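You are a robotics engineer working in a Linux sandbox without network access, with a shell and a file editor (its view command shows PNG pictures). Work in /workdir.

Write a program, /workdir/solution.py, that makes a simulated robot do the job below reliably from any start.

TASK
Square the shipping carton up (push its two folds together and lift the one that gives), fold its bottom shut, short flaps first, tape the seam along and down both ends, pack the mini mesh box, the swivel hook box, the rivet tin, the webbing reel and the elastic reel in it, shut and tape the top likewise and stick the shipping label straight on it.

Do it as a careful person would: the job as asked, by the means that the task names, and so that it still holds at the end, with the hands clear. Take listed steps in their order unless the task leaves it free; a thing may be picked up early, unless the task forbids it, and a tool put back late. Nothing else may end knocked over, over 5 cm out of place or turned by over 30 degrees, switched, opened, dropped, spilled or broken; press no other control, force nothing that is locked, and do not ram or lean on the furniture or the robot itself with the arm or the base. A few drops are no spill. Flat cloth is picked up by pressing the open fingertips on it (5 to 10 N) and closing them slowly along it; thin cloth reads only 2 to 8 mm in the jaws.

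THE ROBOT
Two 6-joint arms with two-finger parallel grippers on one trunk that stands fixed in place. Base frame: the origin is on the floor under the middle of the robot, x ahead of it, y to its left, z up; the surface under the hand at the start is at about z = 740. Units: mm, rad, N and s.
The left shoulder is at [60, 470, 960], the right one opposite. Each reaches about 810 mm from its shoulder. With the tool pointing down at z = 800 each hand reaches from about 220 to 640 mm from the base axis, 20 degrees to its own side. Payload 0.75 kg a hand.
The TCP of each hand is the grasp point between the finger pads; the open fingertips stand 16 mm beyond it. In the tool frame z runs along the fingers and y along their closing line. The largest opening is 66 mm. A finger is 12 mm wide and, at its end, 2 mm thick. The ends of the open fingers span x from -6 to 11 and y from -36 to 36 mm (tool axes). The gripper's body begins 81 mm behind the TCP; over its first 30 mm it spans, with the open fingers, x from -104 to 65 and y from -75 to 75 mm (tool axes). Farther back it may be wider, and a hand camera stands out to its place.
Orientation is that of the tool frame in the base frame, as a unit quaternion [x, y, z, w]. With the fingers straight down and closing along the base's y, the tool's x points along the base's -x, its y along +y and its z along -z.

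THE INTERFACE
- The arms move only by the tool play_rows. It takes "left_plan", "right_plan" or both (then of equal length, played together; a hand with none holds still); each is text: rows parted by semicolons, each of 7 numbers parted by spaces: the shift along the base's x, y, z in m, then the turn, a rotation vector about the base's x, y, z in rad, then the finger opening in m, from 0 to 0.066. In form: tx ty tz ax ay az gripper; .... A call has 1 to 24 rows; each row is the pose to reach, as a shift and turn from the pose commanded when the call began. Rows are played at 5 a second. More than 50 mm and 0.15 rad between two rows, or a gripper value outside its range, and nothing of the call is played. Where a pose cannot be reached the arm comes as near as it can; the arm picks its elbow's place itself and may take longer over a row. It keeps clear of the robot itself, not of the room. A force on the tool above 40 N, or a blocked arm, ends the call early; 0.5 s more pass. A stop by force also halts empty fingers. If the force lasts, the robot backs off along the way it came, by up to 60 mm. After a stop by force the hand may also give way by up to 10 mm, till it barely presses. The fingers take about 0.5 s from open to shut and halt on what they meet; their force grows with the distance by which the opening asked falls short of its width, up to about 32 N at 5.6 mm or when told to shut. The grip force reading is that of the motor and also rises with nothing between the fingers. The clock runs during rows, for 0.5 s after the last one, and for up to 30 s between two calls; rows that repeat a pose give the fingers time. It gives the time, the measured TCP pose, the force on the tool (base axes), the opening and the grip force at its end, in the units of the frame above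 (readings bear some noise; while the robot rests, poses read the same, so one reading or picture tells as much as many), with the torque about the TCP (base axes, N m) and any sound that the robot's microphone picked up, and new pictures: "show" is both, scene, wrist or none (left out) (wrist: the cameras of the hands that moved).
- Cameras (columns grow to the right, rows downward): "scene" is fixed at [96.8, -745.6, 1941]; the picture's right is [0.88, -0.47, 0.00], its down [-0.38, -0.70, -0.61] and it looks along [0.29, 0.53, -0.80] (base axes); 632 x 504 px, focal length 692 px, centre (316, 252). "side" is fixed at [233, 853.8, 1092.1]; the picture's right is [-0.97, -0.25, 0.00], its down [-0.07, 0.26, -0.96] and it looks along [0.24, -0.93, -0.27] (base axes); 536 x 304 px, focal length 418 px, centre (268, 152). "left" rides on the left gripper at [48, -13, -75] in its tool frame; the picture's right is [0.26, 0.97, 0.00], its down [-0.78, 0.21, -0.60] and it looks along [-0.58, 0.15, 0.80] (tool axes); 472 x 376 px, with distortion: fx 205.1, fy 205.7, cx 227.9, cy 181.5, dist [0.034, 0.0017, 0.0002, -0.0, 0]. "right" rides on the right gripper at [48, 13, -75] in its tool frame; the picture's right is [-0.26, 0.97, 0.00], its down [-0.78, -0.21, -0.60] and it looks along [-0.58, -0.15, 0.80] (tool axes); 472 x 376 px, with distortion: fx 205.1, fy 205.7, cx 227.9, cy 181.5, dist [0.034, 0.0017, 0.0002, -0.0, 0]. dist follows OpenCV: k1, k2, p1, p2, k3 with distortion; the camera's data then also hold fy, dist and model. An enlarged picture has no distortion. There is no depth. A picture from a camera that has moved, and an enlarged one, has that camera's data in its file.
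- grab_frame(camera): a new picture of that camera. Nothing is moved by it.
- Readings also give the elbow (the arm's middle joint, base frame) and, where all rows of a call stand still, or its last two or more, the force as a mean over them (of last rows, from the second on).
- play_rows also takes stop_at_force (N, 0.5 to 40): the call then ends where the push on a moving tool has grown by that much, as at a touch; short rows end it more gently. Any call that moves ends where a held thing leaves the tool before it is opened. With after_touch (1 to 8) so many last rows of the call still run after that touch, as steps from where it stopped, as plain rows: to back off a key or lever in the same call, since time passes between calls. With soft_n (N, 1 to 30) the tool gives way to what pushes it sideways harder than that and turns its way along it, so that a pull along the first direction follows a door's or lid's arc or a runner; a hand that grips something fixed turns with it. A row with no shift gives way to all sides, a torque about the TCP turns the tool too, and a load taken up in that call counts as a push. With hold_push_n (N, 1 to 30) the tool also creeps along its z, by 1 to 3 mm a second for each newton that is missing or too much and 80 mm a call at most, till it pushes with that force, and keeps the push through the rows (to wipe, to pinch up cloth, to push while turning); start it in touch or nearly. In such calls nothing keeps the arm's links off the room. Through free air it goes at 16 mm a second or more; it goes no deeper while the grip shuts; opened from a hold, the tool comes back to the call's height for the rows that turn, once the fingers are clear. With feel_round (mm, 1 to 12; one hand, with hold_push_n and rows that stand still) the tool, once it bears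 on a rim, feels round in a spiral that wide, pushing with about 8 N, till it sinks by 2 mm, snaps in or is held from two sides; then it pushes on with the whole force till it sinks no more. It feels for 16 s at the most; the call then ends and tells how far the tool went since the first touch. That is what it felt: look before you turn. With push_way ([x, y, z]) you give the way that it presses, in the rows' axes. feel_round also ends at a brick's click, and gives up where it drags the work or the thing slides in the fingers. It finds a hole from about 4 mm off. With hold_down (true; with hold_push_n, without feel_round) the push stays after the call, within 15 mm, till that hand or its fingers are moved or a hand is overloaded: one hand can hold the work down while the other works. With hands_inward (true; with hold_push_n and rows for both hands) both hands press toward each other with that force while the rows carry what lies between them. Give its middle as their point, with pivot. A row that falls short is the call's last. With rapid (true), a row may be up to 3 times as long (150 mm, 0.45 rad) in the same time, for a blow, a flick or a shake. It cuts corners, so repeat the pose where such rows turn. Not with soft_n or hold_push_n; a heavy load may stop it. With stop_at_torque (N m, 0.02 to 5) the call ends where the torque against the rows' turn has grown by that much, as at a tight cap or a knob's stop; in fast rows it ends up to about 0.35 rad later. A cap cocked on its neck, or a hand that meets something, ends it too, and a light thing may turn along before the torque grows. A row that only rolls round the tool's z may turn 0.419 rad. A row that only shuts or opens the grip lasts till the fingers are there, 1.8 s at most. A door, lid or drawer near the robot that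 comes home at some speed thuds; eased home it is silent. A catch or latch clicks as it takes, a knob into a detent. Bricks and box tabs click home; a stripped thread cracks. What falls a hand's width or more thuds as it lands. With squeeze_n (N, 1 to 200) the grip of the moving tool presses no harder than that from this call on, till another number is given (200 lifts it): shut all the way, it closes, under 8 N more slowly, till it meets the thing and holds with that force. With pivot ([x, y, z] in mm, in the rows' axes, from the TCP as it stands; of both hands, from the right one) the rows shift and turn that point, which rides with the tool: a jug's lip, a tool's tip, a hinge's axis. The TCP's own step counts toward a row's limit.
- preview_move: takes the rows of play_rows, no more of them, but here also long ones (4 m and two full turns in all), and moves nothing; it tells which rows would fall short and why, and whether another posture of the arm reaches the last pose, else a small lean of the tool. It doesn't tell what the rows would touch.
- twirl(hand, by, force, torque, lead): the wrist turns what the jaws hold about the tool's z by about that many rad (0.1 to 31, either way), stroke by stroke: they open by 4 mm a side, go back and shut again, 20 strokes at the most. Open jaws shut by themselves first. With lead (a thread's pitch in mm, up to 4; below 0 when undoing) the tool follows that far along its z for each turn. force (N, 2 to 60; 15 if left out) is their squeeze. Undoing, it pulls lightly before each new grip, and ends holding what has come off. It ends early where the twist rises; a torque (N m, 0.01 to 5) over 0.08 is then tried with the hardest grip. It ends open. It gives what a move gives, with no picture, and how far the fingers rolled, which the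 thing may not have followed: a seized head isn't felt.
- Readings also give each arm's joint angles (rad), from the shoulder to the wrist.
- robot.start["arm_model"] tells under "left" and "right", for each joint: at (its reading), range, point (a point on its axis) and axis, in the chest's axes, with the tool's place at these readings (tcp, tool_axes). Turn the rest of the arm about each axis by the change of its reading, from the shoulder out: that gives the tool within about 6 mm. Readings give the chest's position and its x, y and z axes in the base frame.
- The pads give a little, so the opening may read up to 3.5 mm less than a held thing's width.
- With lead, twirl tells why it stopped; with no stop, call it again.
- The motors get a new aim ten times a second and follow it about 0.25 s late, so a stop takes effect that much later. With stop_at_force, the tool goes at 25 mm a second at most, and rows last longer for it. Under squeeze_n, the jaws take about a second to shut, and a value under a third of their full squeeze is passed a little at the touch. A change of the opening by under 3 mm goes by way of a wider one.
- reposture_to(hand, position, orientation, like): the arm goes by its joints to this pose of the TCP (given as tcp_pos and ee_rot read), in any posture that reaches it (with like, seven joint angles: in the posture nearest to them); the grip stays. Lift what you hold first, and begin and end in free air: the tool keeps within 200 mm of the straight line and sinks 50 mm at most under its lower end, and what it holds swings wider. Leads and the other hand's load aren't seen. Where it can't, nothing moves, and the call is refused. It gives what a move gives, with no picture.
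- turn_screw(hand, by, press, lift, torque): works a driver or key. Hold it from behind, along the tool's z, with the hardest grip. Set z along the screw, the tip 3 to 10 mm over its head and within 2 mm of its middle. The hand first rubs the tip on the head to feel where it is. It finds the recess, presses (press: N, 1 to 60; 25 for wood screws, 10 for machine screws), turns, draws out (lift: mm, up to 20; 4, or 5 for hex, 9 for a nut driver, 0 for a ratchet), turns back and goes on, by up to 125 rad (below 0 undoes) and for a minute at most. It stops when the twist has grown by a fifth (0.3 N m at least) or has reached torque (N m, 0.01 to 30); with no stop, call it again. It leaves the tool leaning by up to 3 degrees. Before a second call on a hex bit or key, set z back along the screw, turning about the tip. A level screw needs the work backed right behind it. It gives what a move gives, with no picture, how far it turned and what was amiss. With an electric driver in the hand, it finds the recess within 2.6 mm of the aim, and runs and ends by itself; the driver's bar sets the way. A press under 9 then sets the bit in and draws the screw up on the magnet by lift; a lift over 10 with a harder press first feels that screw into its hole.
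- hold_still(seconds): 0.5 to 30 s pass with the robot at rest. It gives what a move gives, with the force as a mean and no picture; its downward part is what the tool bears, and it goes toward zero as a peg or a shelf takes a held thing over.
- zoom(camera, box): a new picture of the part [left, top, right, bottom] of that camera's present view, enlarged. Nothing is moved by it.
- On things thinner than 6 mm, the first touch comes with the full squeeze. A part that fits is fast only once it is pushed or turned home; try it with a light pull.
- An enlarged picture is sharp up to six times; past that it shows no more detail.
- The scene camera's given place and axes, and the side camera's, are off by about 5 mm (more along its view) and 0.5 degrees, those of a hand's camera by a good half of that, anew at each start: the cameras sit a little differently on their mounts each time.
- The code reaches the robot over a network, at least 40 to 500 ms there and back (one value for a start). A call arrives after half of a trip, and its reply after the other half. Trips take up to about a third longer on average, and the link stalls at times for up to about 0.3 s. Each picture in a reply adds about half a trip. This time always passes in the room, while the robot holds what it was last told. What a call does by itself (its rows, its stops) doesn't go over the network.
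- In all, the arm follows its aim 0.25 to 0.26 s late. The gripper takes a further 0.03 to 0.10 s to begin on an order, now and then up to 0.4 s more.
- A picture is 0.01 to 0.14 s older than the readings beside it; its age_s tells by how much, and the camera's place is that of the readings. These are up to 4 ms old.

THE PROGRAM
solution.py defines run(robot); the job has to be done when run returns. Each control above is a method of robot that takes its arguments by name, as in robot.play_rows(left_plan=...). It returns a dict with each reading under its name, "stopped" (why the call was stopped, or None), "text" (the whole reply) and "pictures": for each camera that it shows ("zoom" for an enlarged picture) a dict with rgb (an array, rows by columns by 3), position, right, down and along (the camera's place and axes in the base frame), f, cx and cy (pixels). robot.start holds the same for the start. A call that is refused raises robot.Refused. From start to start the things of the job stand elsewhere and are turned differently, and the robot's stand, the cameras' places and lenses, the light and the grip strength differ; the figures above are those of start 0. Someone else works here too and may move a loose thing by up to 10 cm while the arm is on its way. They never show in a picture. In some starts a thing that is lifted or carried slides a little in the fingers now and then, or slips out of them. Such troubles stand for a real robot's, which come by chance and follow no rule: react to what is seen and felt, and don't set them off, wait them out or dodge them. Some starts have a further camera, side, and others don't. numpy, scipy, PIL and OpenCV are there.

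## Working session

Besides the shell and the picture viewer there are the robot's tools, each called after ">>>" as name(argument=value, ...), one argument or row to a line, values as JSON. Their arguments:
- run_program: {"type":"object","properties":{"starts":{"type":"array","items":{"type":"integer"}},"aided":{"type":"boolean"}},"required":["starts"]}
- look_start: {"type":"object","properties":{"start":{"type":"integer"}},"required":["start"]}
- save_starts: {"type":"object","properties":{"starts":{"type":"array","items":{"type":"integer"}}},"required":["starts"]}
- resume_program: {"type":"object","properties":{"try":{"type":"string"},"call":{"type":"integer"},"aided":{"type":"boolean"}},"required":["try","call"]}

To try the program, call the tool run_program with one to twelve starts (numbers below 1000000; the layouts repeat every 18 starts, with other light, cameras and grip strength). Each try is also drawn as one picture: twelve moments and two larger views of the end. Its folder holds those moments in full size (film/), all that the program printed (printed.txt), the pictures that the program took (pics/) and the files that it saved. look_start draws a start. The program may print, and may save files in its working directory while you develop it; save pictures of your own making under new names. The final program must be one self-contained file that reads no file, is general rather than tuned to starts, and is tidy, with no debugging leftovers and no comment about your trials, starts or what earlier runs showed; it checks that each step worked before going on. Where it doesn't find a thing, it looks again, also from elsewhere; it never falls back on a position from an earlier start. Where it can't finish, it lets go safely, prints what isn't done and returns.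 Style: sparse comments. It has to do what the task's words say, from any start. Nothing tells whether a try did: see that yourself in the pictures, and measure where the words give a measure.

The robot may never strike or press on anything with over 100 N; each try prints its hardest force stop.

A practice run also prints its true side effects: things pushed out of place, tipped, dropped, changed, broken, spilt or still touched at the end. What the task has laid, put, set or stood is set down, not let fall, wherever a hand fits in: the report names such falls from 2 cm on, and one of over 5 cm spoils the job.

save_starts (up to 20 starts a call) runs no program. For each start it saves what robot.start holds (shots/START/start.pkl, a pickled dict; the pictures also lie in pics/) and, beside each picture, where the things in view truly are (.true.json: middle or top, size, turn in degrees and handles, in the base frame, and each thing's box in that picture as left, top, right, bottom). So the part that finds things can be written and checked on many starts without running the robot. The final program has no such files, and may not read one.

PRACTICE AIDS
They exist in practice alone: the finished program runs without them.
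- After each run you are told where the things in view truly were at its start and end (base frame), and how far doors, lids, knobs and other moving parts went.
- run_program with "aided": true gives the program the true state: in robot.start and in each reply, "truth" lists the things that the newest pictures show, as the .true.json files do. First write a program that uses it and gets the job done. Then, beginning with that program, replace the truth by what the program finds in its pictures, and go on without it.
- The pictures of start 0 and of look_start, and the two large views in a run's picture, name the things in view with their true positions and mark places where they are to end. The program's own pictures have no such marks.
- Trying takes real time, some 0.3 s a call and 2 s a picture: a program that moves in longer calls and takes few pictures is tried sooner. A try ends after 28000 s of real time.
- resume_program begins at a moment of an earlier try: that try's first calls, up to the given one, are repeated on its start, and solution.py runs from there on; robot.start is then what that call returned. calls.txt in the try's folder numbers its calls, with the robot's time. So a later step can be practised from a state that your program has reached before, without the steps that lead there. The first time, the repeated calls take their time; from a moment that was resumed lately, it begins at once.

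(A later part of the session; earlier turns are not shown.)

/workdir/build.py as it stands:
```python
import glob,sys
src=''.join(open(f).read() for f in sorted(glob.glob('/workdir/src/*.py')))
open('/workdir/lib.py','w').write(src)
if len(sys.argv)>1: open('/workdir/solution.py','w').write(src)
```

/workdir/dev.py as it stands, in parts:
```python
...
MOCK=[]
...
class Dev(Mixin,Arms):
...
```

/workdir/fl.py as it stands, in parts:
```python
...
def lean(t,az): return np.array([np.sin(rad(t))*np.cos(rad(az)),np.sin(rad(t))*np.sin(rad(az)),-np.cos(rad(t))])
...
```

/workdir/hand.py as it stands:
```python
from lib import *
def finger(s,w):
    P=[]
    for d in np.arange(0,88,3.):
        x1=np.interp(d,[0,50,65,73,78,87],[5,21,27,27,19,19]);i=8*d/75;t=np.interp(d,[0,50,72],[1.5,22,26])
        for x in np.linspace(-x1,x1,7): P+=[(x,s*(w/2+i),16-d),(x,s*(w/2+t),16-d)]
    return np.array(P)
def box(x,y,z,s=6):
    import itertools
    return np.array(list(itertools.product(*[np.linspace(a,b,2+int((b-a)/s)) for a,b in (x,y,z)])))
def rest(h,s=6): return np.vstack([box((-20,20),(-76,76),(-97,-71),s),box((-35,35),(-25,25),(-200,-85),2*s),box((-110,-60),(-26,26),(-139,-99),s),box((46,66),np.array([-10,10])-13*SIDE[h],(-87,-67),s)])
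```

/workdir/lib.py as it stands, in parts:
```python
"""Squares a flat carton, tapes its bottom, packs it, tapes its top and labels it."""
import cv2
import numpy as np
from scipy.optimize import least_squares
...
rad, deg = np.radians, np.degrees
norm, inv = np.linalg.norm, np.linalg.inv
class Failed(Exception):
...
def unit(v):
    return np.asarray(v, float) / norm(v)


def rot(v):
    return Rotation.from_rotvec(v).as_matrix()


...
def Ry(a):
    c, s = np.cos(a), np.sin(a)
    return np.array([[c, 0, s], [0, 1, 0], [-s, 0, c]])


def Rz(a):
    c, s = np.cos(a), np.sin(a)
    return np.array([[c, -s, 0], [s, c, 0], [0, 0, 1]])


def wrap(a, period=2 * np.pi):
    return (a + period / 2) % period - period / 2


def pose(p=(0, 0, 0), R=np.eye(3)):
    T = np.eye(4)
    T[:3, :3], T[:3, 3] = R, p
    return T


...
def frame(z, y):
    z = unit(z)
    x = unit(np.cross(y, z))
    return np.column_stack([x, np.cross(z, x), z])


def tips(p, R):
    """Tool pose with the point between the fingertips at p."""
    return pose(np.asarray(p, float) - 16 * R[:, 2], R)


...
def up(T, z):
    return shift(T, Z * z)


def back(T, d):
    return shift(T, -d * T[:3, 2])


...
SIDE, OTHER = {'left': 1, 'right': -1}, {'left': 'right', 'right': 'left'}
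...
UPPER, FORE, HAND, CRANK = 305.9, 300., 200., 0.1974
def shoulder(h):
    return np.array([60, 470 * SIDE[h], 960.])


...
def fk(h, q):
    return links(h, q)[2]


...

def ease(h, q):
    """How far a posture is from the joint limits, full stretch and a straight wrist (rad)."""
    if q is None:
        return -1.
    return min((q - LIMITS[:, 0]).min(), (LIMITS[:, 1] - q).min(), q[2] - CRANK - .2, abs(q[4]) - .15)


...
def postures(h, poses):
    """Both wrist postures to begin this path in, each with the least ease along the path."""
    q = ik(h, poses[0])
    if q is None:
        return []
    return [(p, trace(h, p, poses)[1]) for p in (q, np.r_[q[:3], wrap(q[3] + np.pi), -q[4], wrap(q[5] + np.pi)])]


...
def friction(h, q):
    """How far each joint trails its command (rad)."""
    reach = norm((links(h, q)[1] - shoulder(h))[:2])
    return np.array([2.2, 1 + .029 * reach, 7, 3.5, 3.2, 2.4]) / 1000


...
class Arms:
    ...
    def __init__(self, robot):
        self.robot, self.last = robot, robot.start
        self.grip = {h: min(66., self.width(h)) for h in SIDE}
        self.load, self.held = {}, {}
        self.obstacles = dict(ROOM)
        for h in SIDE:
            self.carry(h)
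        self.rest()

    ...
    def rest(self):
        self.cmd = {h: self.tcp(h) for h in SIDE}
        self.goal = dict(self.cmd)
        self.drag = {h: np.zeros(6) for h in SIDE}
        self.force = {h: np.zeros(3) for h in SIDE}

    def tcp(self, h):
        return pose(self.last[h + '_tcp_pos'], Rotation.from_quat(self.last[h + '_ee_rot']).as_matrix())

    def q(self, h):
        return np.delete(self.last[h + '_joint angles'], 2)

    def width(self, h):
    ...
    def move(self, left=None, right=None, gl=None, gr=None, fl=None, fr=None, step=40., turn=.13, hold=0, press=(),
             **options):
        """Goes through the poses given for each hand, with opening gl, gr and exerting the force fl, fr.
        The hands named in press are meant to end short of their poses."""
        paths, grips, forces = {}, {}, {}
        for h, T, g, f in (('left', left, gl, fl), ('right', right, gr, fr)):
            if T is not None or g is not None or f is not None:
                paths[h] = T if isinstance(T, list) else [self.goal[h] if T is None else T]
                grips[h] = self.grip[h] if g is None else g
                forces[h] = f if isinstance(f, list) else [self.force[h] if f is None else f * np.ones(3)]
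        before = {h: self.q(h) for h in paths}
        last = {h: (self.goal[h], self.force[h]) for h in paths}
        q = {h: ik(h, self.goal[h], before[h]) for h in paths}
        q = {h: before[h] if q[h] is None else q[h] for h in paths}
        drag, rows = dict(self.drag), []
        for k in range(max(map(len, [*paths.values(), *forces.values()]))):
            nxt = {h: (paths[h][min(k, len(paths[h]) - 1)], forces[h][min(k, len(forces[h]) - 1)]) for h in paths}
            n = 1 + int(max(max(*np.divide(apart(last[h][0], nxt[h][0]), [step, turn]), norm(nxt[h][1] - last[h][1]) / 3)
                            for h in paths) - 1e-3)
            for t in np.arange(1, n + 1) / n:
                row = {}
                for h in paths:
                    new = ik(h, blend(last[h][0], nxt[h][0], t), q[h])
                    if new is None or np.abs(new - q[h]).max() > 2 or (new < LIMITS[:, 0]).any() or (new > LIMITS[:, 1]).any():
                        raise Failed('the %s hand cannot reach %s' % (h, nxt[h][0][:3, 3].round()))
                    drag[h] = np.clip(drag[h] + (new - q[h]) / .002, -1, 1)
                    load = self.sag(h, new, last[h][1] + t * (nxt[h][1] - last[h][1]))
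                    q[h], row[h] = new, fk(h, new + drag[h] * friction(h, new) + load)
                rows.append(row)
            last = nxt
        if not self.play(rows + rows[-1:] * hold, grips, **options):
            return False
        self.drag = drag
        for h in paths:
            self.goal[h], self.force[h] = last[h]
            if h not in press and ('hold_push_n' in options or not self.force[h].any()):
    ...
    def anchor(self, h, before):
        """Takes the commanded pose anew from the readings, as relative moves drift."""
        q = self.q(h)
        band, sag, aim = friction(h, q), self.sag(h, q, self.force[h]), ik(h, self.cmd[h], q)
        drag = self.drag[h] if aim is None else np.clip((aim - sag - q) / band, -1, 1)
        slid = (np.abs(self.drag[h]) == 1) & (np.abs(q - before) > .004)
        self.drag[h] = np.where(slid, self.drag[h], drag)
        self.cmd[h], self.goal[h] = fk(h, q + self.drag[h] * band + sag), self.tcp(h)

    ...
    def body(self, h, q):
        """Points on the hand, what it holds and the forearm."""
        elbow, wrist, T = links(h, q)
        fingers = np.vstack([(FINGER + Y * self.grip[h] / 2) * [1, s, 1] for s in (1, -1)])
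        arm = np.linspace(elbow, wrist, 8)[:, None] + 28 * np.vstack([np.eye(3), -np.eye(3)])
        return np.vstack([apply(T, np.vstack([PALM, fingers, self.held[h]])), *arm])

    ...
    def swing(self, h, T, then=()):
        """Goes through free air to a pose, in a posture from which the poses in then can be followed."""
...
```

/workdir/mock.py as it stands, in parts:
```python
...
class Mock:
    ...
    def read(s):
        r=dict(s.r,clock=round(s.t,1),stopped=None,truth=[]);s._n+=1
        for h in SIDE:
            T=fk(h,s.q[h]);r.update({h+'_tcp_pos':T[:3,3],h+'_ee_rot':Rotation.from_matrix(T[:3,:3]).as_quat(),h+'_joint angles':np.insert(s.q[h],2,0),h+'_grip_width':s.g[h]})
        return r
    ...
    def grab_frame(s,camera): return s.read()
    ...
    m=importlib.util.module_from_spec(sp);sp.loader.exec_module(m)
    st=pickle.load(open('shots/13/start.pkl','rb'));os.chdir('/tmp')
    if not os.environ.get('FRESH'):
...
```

View /workdir/v/a.png

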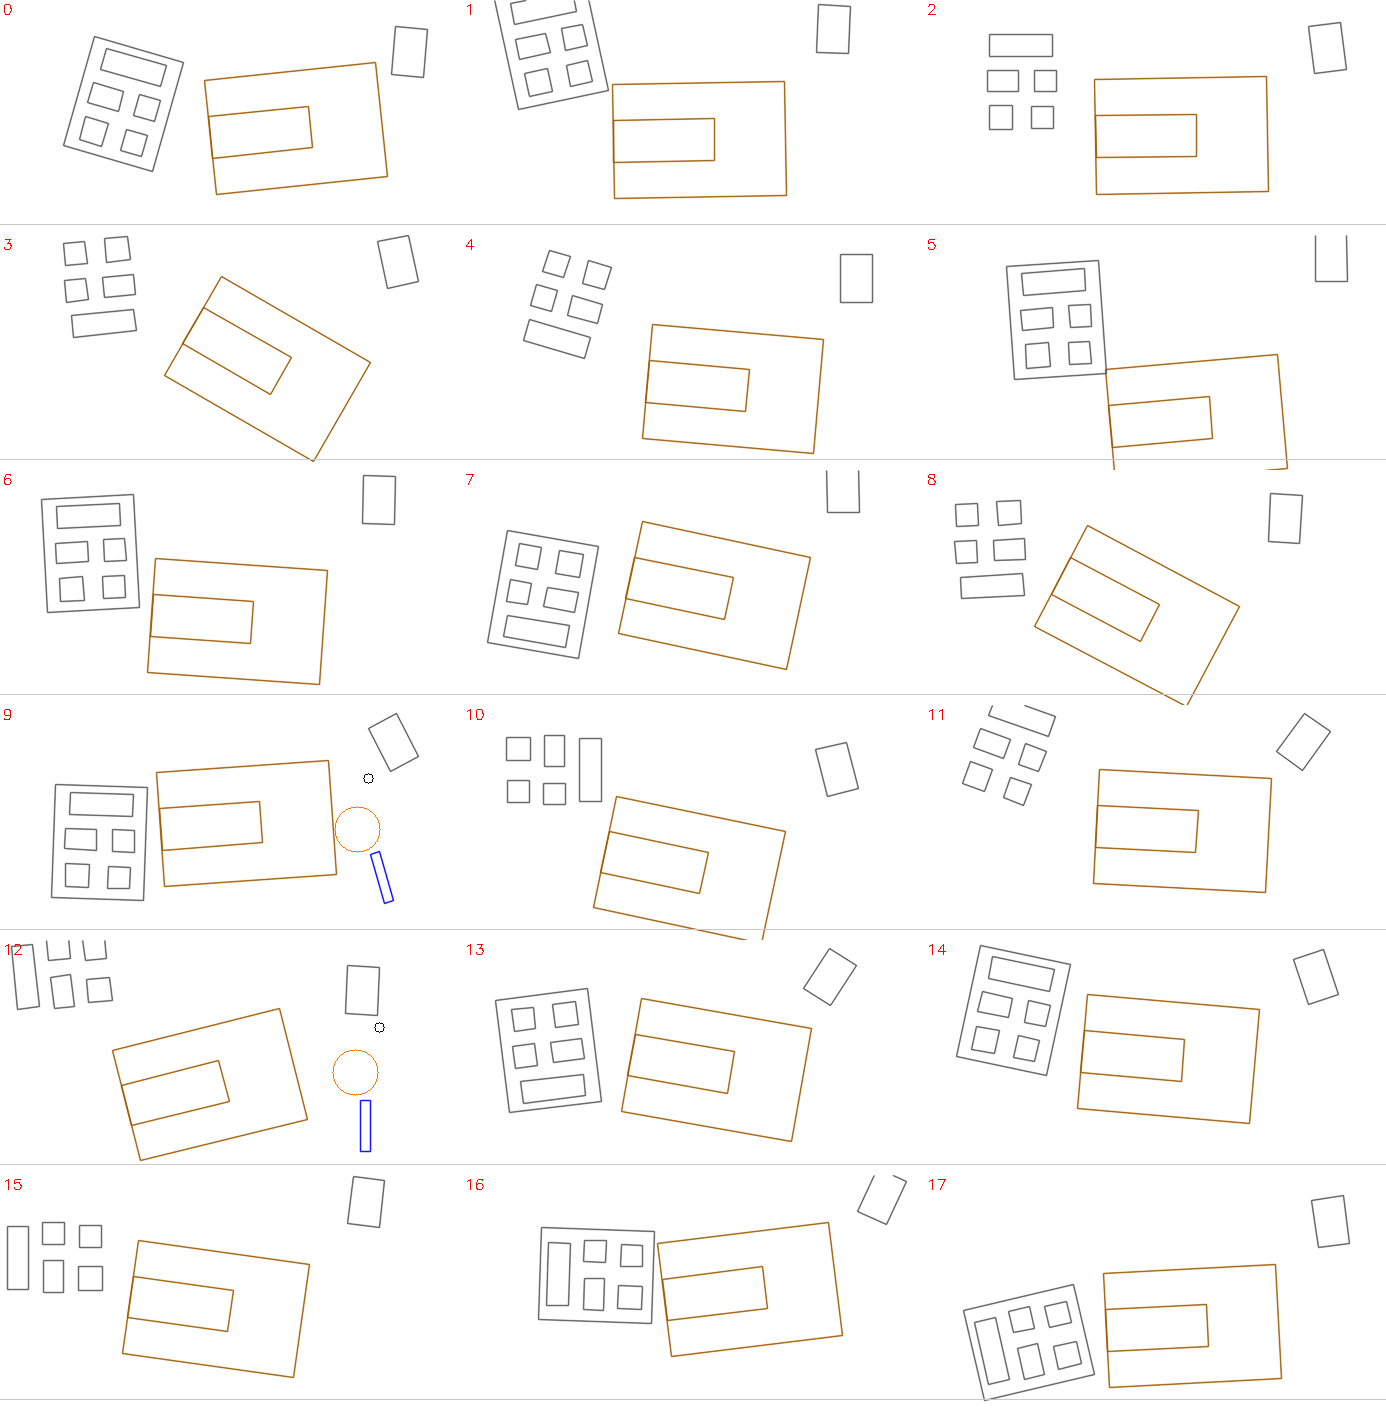

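```bash
cd /workdir
python3 - <<'E'
import re
s=open('src/b_motion.py').read()
s=s.replace('''        self.robot, self.last = robot, robot.start
''','''        self.robot, self.last = robot, robot.start
        self.mount = {h: inv(fk(h, self.reading(h))) @ camera_pose(robot.start['pictures'][h]) for h in SIDE}
''')
s=s.replace('''    def tcp(self, h):
        return pose(self.last[h + '_tcp_pos'], Rotation.from_quat(self.last[h + '_ee_rot']).as_matrix())

    def q(self, h):
        return np.delete(self.last[h + '_joint angles'], 2)
''','''    def error(self, h, q):
        """How far the joints truly stand from their readings."""
        return np.zeros(6)

    def reading(self, h):
        return np.delete(self.last[h + '_joint angles'], 2)

    def q(self, h):
        return self.reading(h) + self.error(h, self.reading(h))

    def tcp(self, h):
        return fk(h, self.q(h))
''')
s=s.replace('''        self.cmd = {h: self.tcp(h) for h in SIDE}
        self.goal = dict(self.cmd)
''','''        self.cmd = {h: fk(h, self.reading(h)) for h in SIDE}
        self.goal = {h: self.tcp(h) for h in SIDE}
''')
s=s.replace("fk(h, new + drag[h] * friction(h, new) + load)","fk(h, new - self.error(h, new) + drag[h] * friction(h, new) + load)")
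s=s.replace("before = {h: self.q(h) for h in paths}","before = {h: self.reading(h) for h in paths}")
s=s.replace('''        q = self.q(h)
        band, sag''','''        q = self.reading(h)
        band, sag''')
s+='''
    def viewpoint(self, h, target, azimuth, elevation, distance, twist=0):
        """A free pose from which the hand's camera looks at the target about as asked (degrees)."""
        aim = self.mount[h][:3, :3] @ unit([0, -.3, 1])
        level = inv(frame(aim, Y))
        radial = deg(np.arctan2(*(target - shoulder(h))[1::-1]))
        other = cKDTree(self.body(OTHER[h], self.q(OTHER[h])))
        changes = itertools.product((0, .25, .5, .75, 1), (0, -10, 10, -20, 20, -30), (1, 1.15, .87, 1.3), (1, .5, 0))
        for k, e, d, t in sorted(changes, key=lambda c: 60 * c[0] + abs(c[1]) + 80 * abs(c[2] - 1) + 30 * (1 - c[3])):
            a = azimuth + k * wrap(radial - azimuth, 360)
            ray = lean(90 - elevation - e, a)
            R = rot(ray * rad(twist * t)) @ frame(ray, Rz(rad(a)) @ Y) @ level
            T = pose(target - ray * distance * d - R @ self.mount[h][:3, 3], R)
            for q, room in postures(h, [T]):
                if room > .15 and abs(q[3]) < 2 and stretch(h, T) < 570 and self.room(h, q, other) > 25:
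                    return T
        raise Failed('the %s hand finds no place to look from' % h)
'''
open('src/b_motion.py','w').write(s)
s=open('src/a_geom.py').read()
s=s.replace("import cv2\n","import itertools\n\nimport cv2\n")
s=s.replace('''def tips(p, R):''','''def lean(tilt, azimuth):
    """The downward direction, tilted toward an azimuth (degrees)."""
    return Rz(rad(azimuth)) @ Ry(-rad(tilt)) @ -Z


def camera_pose(picture):
    return pose(picture['position'], np.column_stack([picture[k] for k in ('right', 'down', 'along')]))


def tips(p, R):''')
s=s.replace('''def ease(h, q):''','''def stretch(h, T):
    return norm(back(T, HAND)[:3, 3] - shoulder(h))


def ease(h, q):''')
open('src/a_geom.py','w').write(s)
E
cat > solution.py <<'E'
import sys
sys.path.insert(0,'/workdir')
from dev import *
@guard
def run(robot):
    b=Dev(robot);out=[]
    b.obstacles['all']=(pose([500,0,0]),[400,900,835])
    def take(tag,*cams):
        if MOCK: print(tag,b.q('left').round(1),b.q('right').round(1));return
        P={}
        for c in cams: r=robot.grab_frame(camera=c);P[c]=r['pictures'][c];b.up(r)
        out.append(dict(tag=tag,pics=P,last={k:v for k,v in r.items() if k not in('pictures','truth')},truth=dict(b.T)));pickle.dump(out,open('survey.pkl','wb'))
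    def go(h,p,*a): T=b.viewpoint(h,np.array(p,float),*a);b.swing(h,T);b.move(**{h:T},hold=1)
    fixed=[c for c in ('scene','side') if c in robot.start['pictures']]
    go('left',[500,350,750],-10,70,440);go('right',[480,-350,770],10,70,440);take('over','left','right',*fixed)
    t=np.r_[np.mean([b.T[n]['centre'][:2] for n in b.T if n.endswith(('box','reel','tin'))],0),760]
    for v in ((-50,55,300,40),(25,50,300,-50),(-10,80,280,0)): go('left',t,*v);take('tray','left')
    for p,v in (([440,-340,790],(50,65,300,-40)),([450,-340,790],(-30,60,300,50)),(b.T['label']['centre'],(10,50,260,0)),([430,-340,790],(10,85,280,0))): go('right',p,*v);take('gun','right')
    c=np.array(b.T['carton']['centre'])-[0,85,0]
    go('left',c+[0,60,0],-50,65,400,50);take('carton','left');go('left',[500,350,750],-10,70,440)
    go('right',c-[0,60,0],50,65,400,-50);take('carton','right')
    go('left',c+[0,100,0],-80,55,380,0);go('right',c-[0,100,0],80,55,380,0);take('carton','left','right',*fixed)
E
python3 build.py; python3 - <<'E'
from lib import *
print(lean(30,0),lean(30,90))
E
FRESH=1 python3 mock.py
```

```text
[ 0.5        0.        -0.8660254] [ 3.06161700e-17  5.00000000e-01 -8.66025404e-01]
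over [ 0.2 -0.   1.5  0.1  1.6  0. ] [ 0.2 -0.1  1.5  0.1  1.7  0.1]
Traceback (most recent call last):
  File "/workdir/dev.py", line 49, in run
    try: f(robot)
         ~^^^^^^^
  File "/workdir/solution.py", line 17, in run
    for v in ((-50,55,300,40),(25,50,300,-50),(-10,80,280,0)): go('left',t,*v);take('tray','left')
                                                               ~~^^^^^^^^^^^^^
  File "/workdir/solution.py", line 13, in go
    def go(h,p,*a): T=b.viewpoint(h,np.array(p,float),*a);b.swing(h,T);b.move(**{h:T},hold=1)
                      ~~~~~~~~~~~^^^^^^^^^^^^^^^^^^^^^^^^
  File "/workdir/lib.py", line 419, in viewpoint
    radial = deg(np.arctan2(*(target - shoulder(h))[1::-1]))
                              ~~~~~~~^~~~~~~~~~~~~
ValueError: operands could not be broadcast together with shapes (2,) (3,) 

t 8 calls 5
numpy/_core/fromnumeric.py:3860: RuntimeWarning: Mean of empty slice.
  return _methods._mean(a, axis=axis, dtype=dtype,
numpy/_core/_methods.py:144: RuntimeWarning: invalid value encountered in scalar divide
  ret = ret.dtype.type(ret / rcount)
```

```bash
cd /workdir; sed -i "s/stopped=None,truth=\[\])/stopped=None,truth=TRUTH)/; s#st=pickle.load(open('shots/13/start.pkl','rb'))#S=os.environ.get('S','13');import lay;TRUTH=list(lay.things(S).values()) if os.environ.get('FRESH') else [];st=pickle.load(open(f'shots/{S}/start.pkl','rb'))#" mock.py; for s in 13 11 17; do S=$s FRESH=1 python3 mock.py 2>&1 | tail -13; done
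```

```text
over [ 0.2 -0.   1.5  0.1  1.6  0. ] [ 0.2 -0.1  1.5  0.1  1.7  0.1]
tray [ 0.  -0.1  2.1  0.2  0.8 -1.6] [ 0.2 -0.1  1.5  0.1  1.7  0.1]
tray [ 0.6 -0.2  2.4 -0.6  0.5  2.2] [ 0.2 -0.1  1.5  0.1  1.7  0.1]
tray [ 0.2  0.5  1.3  0.1  1.6 -0. ] [ 0.2 -0.1  1.5  0.1  1.7  0.1]
gun [ 0.2  0.5  1.3  0.1  1.6 -0. ] [ 0.3 -0.2  2.  -0.1  1.1 -1.3]
gun [ 0.2  0.5  1.3  0.1  1.6 -0. ] [ 0.6 -0.3  2.2 -0.3  0.8  2.1]
gun [ 0.2  0.5  1.3  0.1  1.6 -0. ] [ 0.2  0.4  1.4  0.1  1.  -0. ]
gun [ 0.2  0.5  1.3  0.1  1.6 -0. ] [0.3 0.3 1.4 0.1 1.6 0.1]
carton [ 1.   0.4  1.2 -0.2  1.5 -0.8] [0.3 0.3 1.4 0.1 1.6 0.1]
carton [ 0.2 -0.   1.5  0.1  1.6  0. ] [ 0.8  0.1  1.5 -0.2  1.3 -0.9]
carton [ 0.5  0.3  1.4  0.3  1.3 -1. ] [ 0.3  0.2  1.6  0.3  1.3 -1.2]
t 71 calls 31
over [ 0.2 -0.   1.5  0.1  1.6  0. ] [ 0.2 -0.1  1.5  0.1  1.7  0.1]
tray [ 0.   0.3  1.5  0.1  1.  -1.6] [ 0.2 -0.1  1.5  0.1  1.7  0.1]
tray [ 0.4  0.2  2.  -0.3  0.4  1.8] [ 0.2 -0.1  1.5  0.1  1.7  0.1]
tray [ 0.1  0.4  1.4  0.1  1.1 -0.1] [ 0.2 -0.1  1.5  0.1  1.7  0.1]
gun [ 0.1  0.4  1.4  0.1  1.1 -0.1] [ 0.3 -0.2  2.  -0.1  1.1 -1.3]
gun [ 0.1  0.4  1.4  0.1  1.1 -0.1] [ 0.6 -0.3  2.2 -0.3  0.8  2.1]
gun [ 0.1  0.4  1.4  0.1  1.1 -0.1] [ 0.2  0.4  1.4  0.1  1.  -0.1]
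gun [ 0.1  0.4  1.4  0.1  1.1 -0.1] [0.3 0.3 1.4 0.1 1.6 0.1]
carton [ 1.   0.4  1.1 -0.2  1.5 -0.8] [0.3 0.3 1.4 0.1 1.6 0.1]
carton [ 0.2 -0.   1.5  0.1  1.6  0. ] [ 0.8  0.1  1.6 -0.2  1.3 -0.9]
carton [ 0.5  0.3  1.4  0.3  1.3 -1. ] [ 0.3  0.2  1.6  0.3  1.3 -1.2]
t 73 calls 31
over [ 0.2 -0.   1.5  0.1  1.6  0. ] [ 0.2 -0.1  1.5  0.1  1.7  0.1]
tray [ 0.4 -0.5  2.5 -0.   0.8 -1.1] [ 0.2 -0.1  1.5  0.1  1.7  0.1]
tray [ 0.9 -0.4  2.4 -0.4  0.8  2.4] [ 0.2 -0.1  1.5  0.1  1.7  0.1]
tray [0.4 0.1 1.9 0.1 1.4 0.2] [ 0.2 -0.1  1.5  0.1  1.7  0.1]
gun [0.4 0.1 1.9 0.1 1.4 0.2] [ 0.3 -0.2  2.  -0.1  1.1 -1.3]
gun [0.4 0.1 1.9 0.1 1.4 0.2] [ 0.6 -0.3  2.2 -0.3  0.8  2.1]
gun [0.4 0.1 1.9 0.1 1.4 0.2] [ 0.   0.3  1.6  0.2  0.9 -0.3]
gun [0.4 0.1 1.9 0.1 1.4 0.2] [0.3 0.3 1.4 0.1 1.6 0.1]
carton [ 1.1  0.4  1.2 -0.2  1.5 -0.6] [0.3 0.3 1.4 0.1 1.6 0.1]
carton [ 0.2 -0.   1.5  0.1  1.6  0. ] [ 0.9 -0.1  1.8 -0.2  1.3 -0.8]
carton [ 0.7  0.2  1.6  0.3  1.2 -0.9] [ 0.3 -0.1  1.9  0.3  1.3 -1.3]
t 72 calls 31
```

```bash
cd /workdir; sed -i "s/((-50,55,300,40),(25,50,300,-50),(-10,80,280,0))/((-75,50,300,40),(60,50,300,0),(-10,80,280,-60))/; s/(50,65,300,-40)/(75,55,300,-40)/; s/(-30,60,300,50)/(-55,55,300,0)/; s/(10,85,280,0)/(10,85,280,60)/" solution.py; for s in 13 11; do S=$s FRESH=1 python3 mock.py 2>&1 | tail -12 | head -8; done
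```

```text
over [ 0.2 -0.   1.5  0.1  1.6  0. ] [ 0.2 -0.1  1.5  0.1  1.7  0.1]
tray [-0.2  0.1  1.9  0.4  1.  -2.4] [ 0.2 -0.1  1.5  0.1  1.7  0.1]
tray [ 0.7  0.3  1.6 -0.4  1.2  1.8] [ 0.2 -0.1  1.5  0.1  1.7  0.1]
tray [0.  0.3 1.6 0.4 1.2 0.8] [ 0.2 -0.1  1.5  0.1  1.7  0.1]
gun [0.  0.3 1.6 0.4 1.2 0.8] [-0.1 -0.1  2.1  0.3  1.  -2.2]
gun [0.  0.3 1.6 0.4 1.2 0.8] [ 0.7  0.1  1.8 -0.3  1.2  1.7]
gun [0.  0.3 1.6 0.4 1.2 0.8] [ 0.2  0.4  1.4  0.1  1.  -0. ]
gun [0.  0.3 1.6 0.4 1.2 0.8] [0.1 0.1 1.7 0.3 1.3 0.9]
over [ 0.2 -0.   1.5  0.1  1.6  0. ] [ 0.2 -0.1  1.5  0.1  1.7  0.1]
tray [-0.1  0.5  1.3  0.4  1.2 -2.2] [ 0.2 -0.1  1.5  0.1  1.7  0.1]
tray [ 0.5  0.7  1.  -0.4  1.4  1.6] [ 0.2 -0.1  1.5  0.1  1.7  0.1]
tray [0.  0.5 1.3 0.4 1.2 0.7] [ 0.2 -0.1  1.5  0.1  1.7  0.1]
gun [0.  0.5 1.3 0.4 1.2 0.7] [-0.1 -0.1  2.1  0.3  1.  -2.2]
gun [0.  0.5 1.3 0.4 1.2 0.7] [ 0.7  0.1  1.8 -0.3  1.2  1.7]
gun [0.  0.5 1.3 0.4 1.2 0.7] [ 0.2  0.4  1.4  0.1  1.  -0.1]
gun [0.  0.5 1.3 0.4 1.2 0.7] [0.1 0.1 1.7 0.3 1.3 0.9]
```

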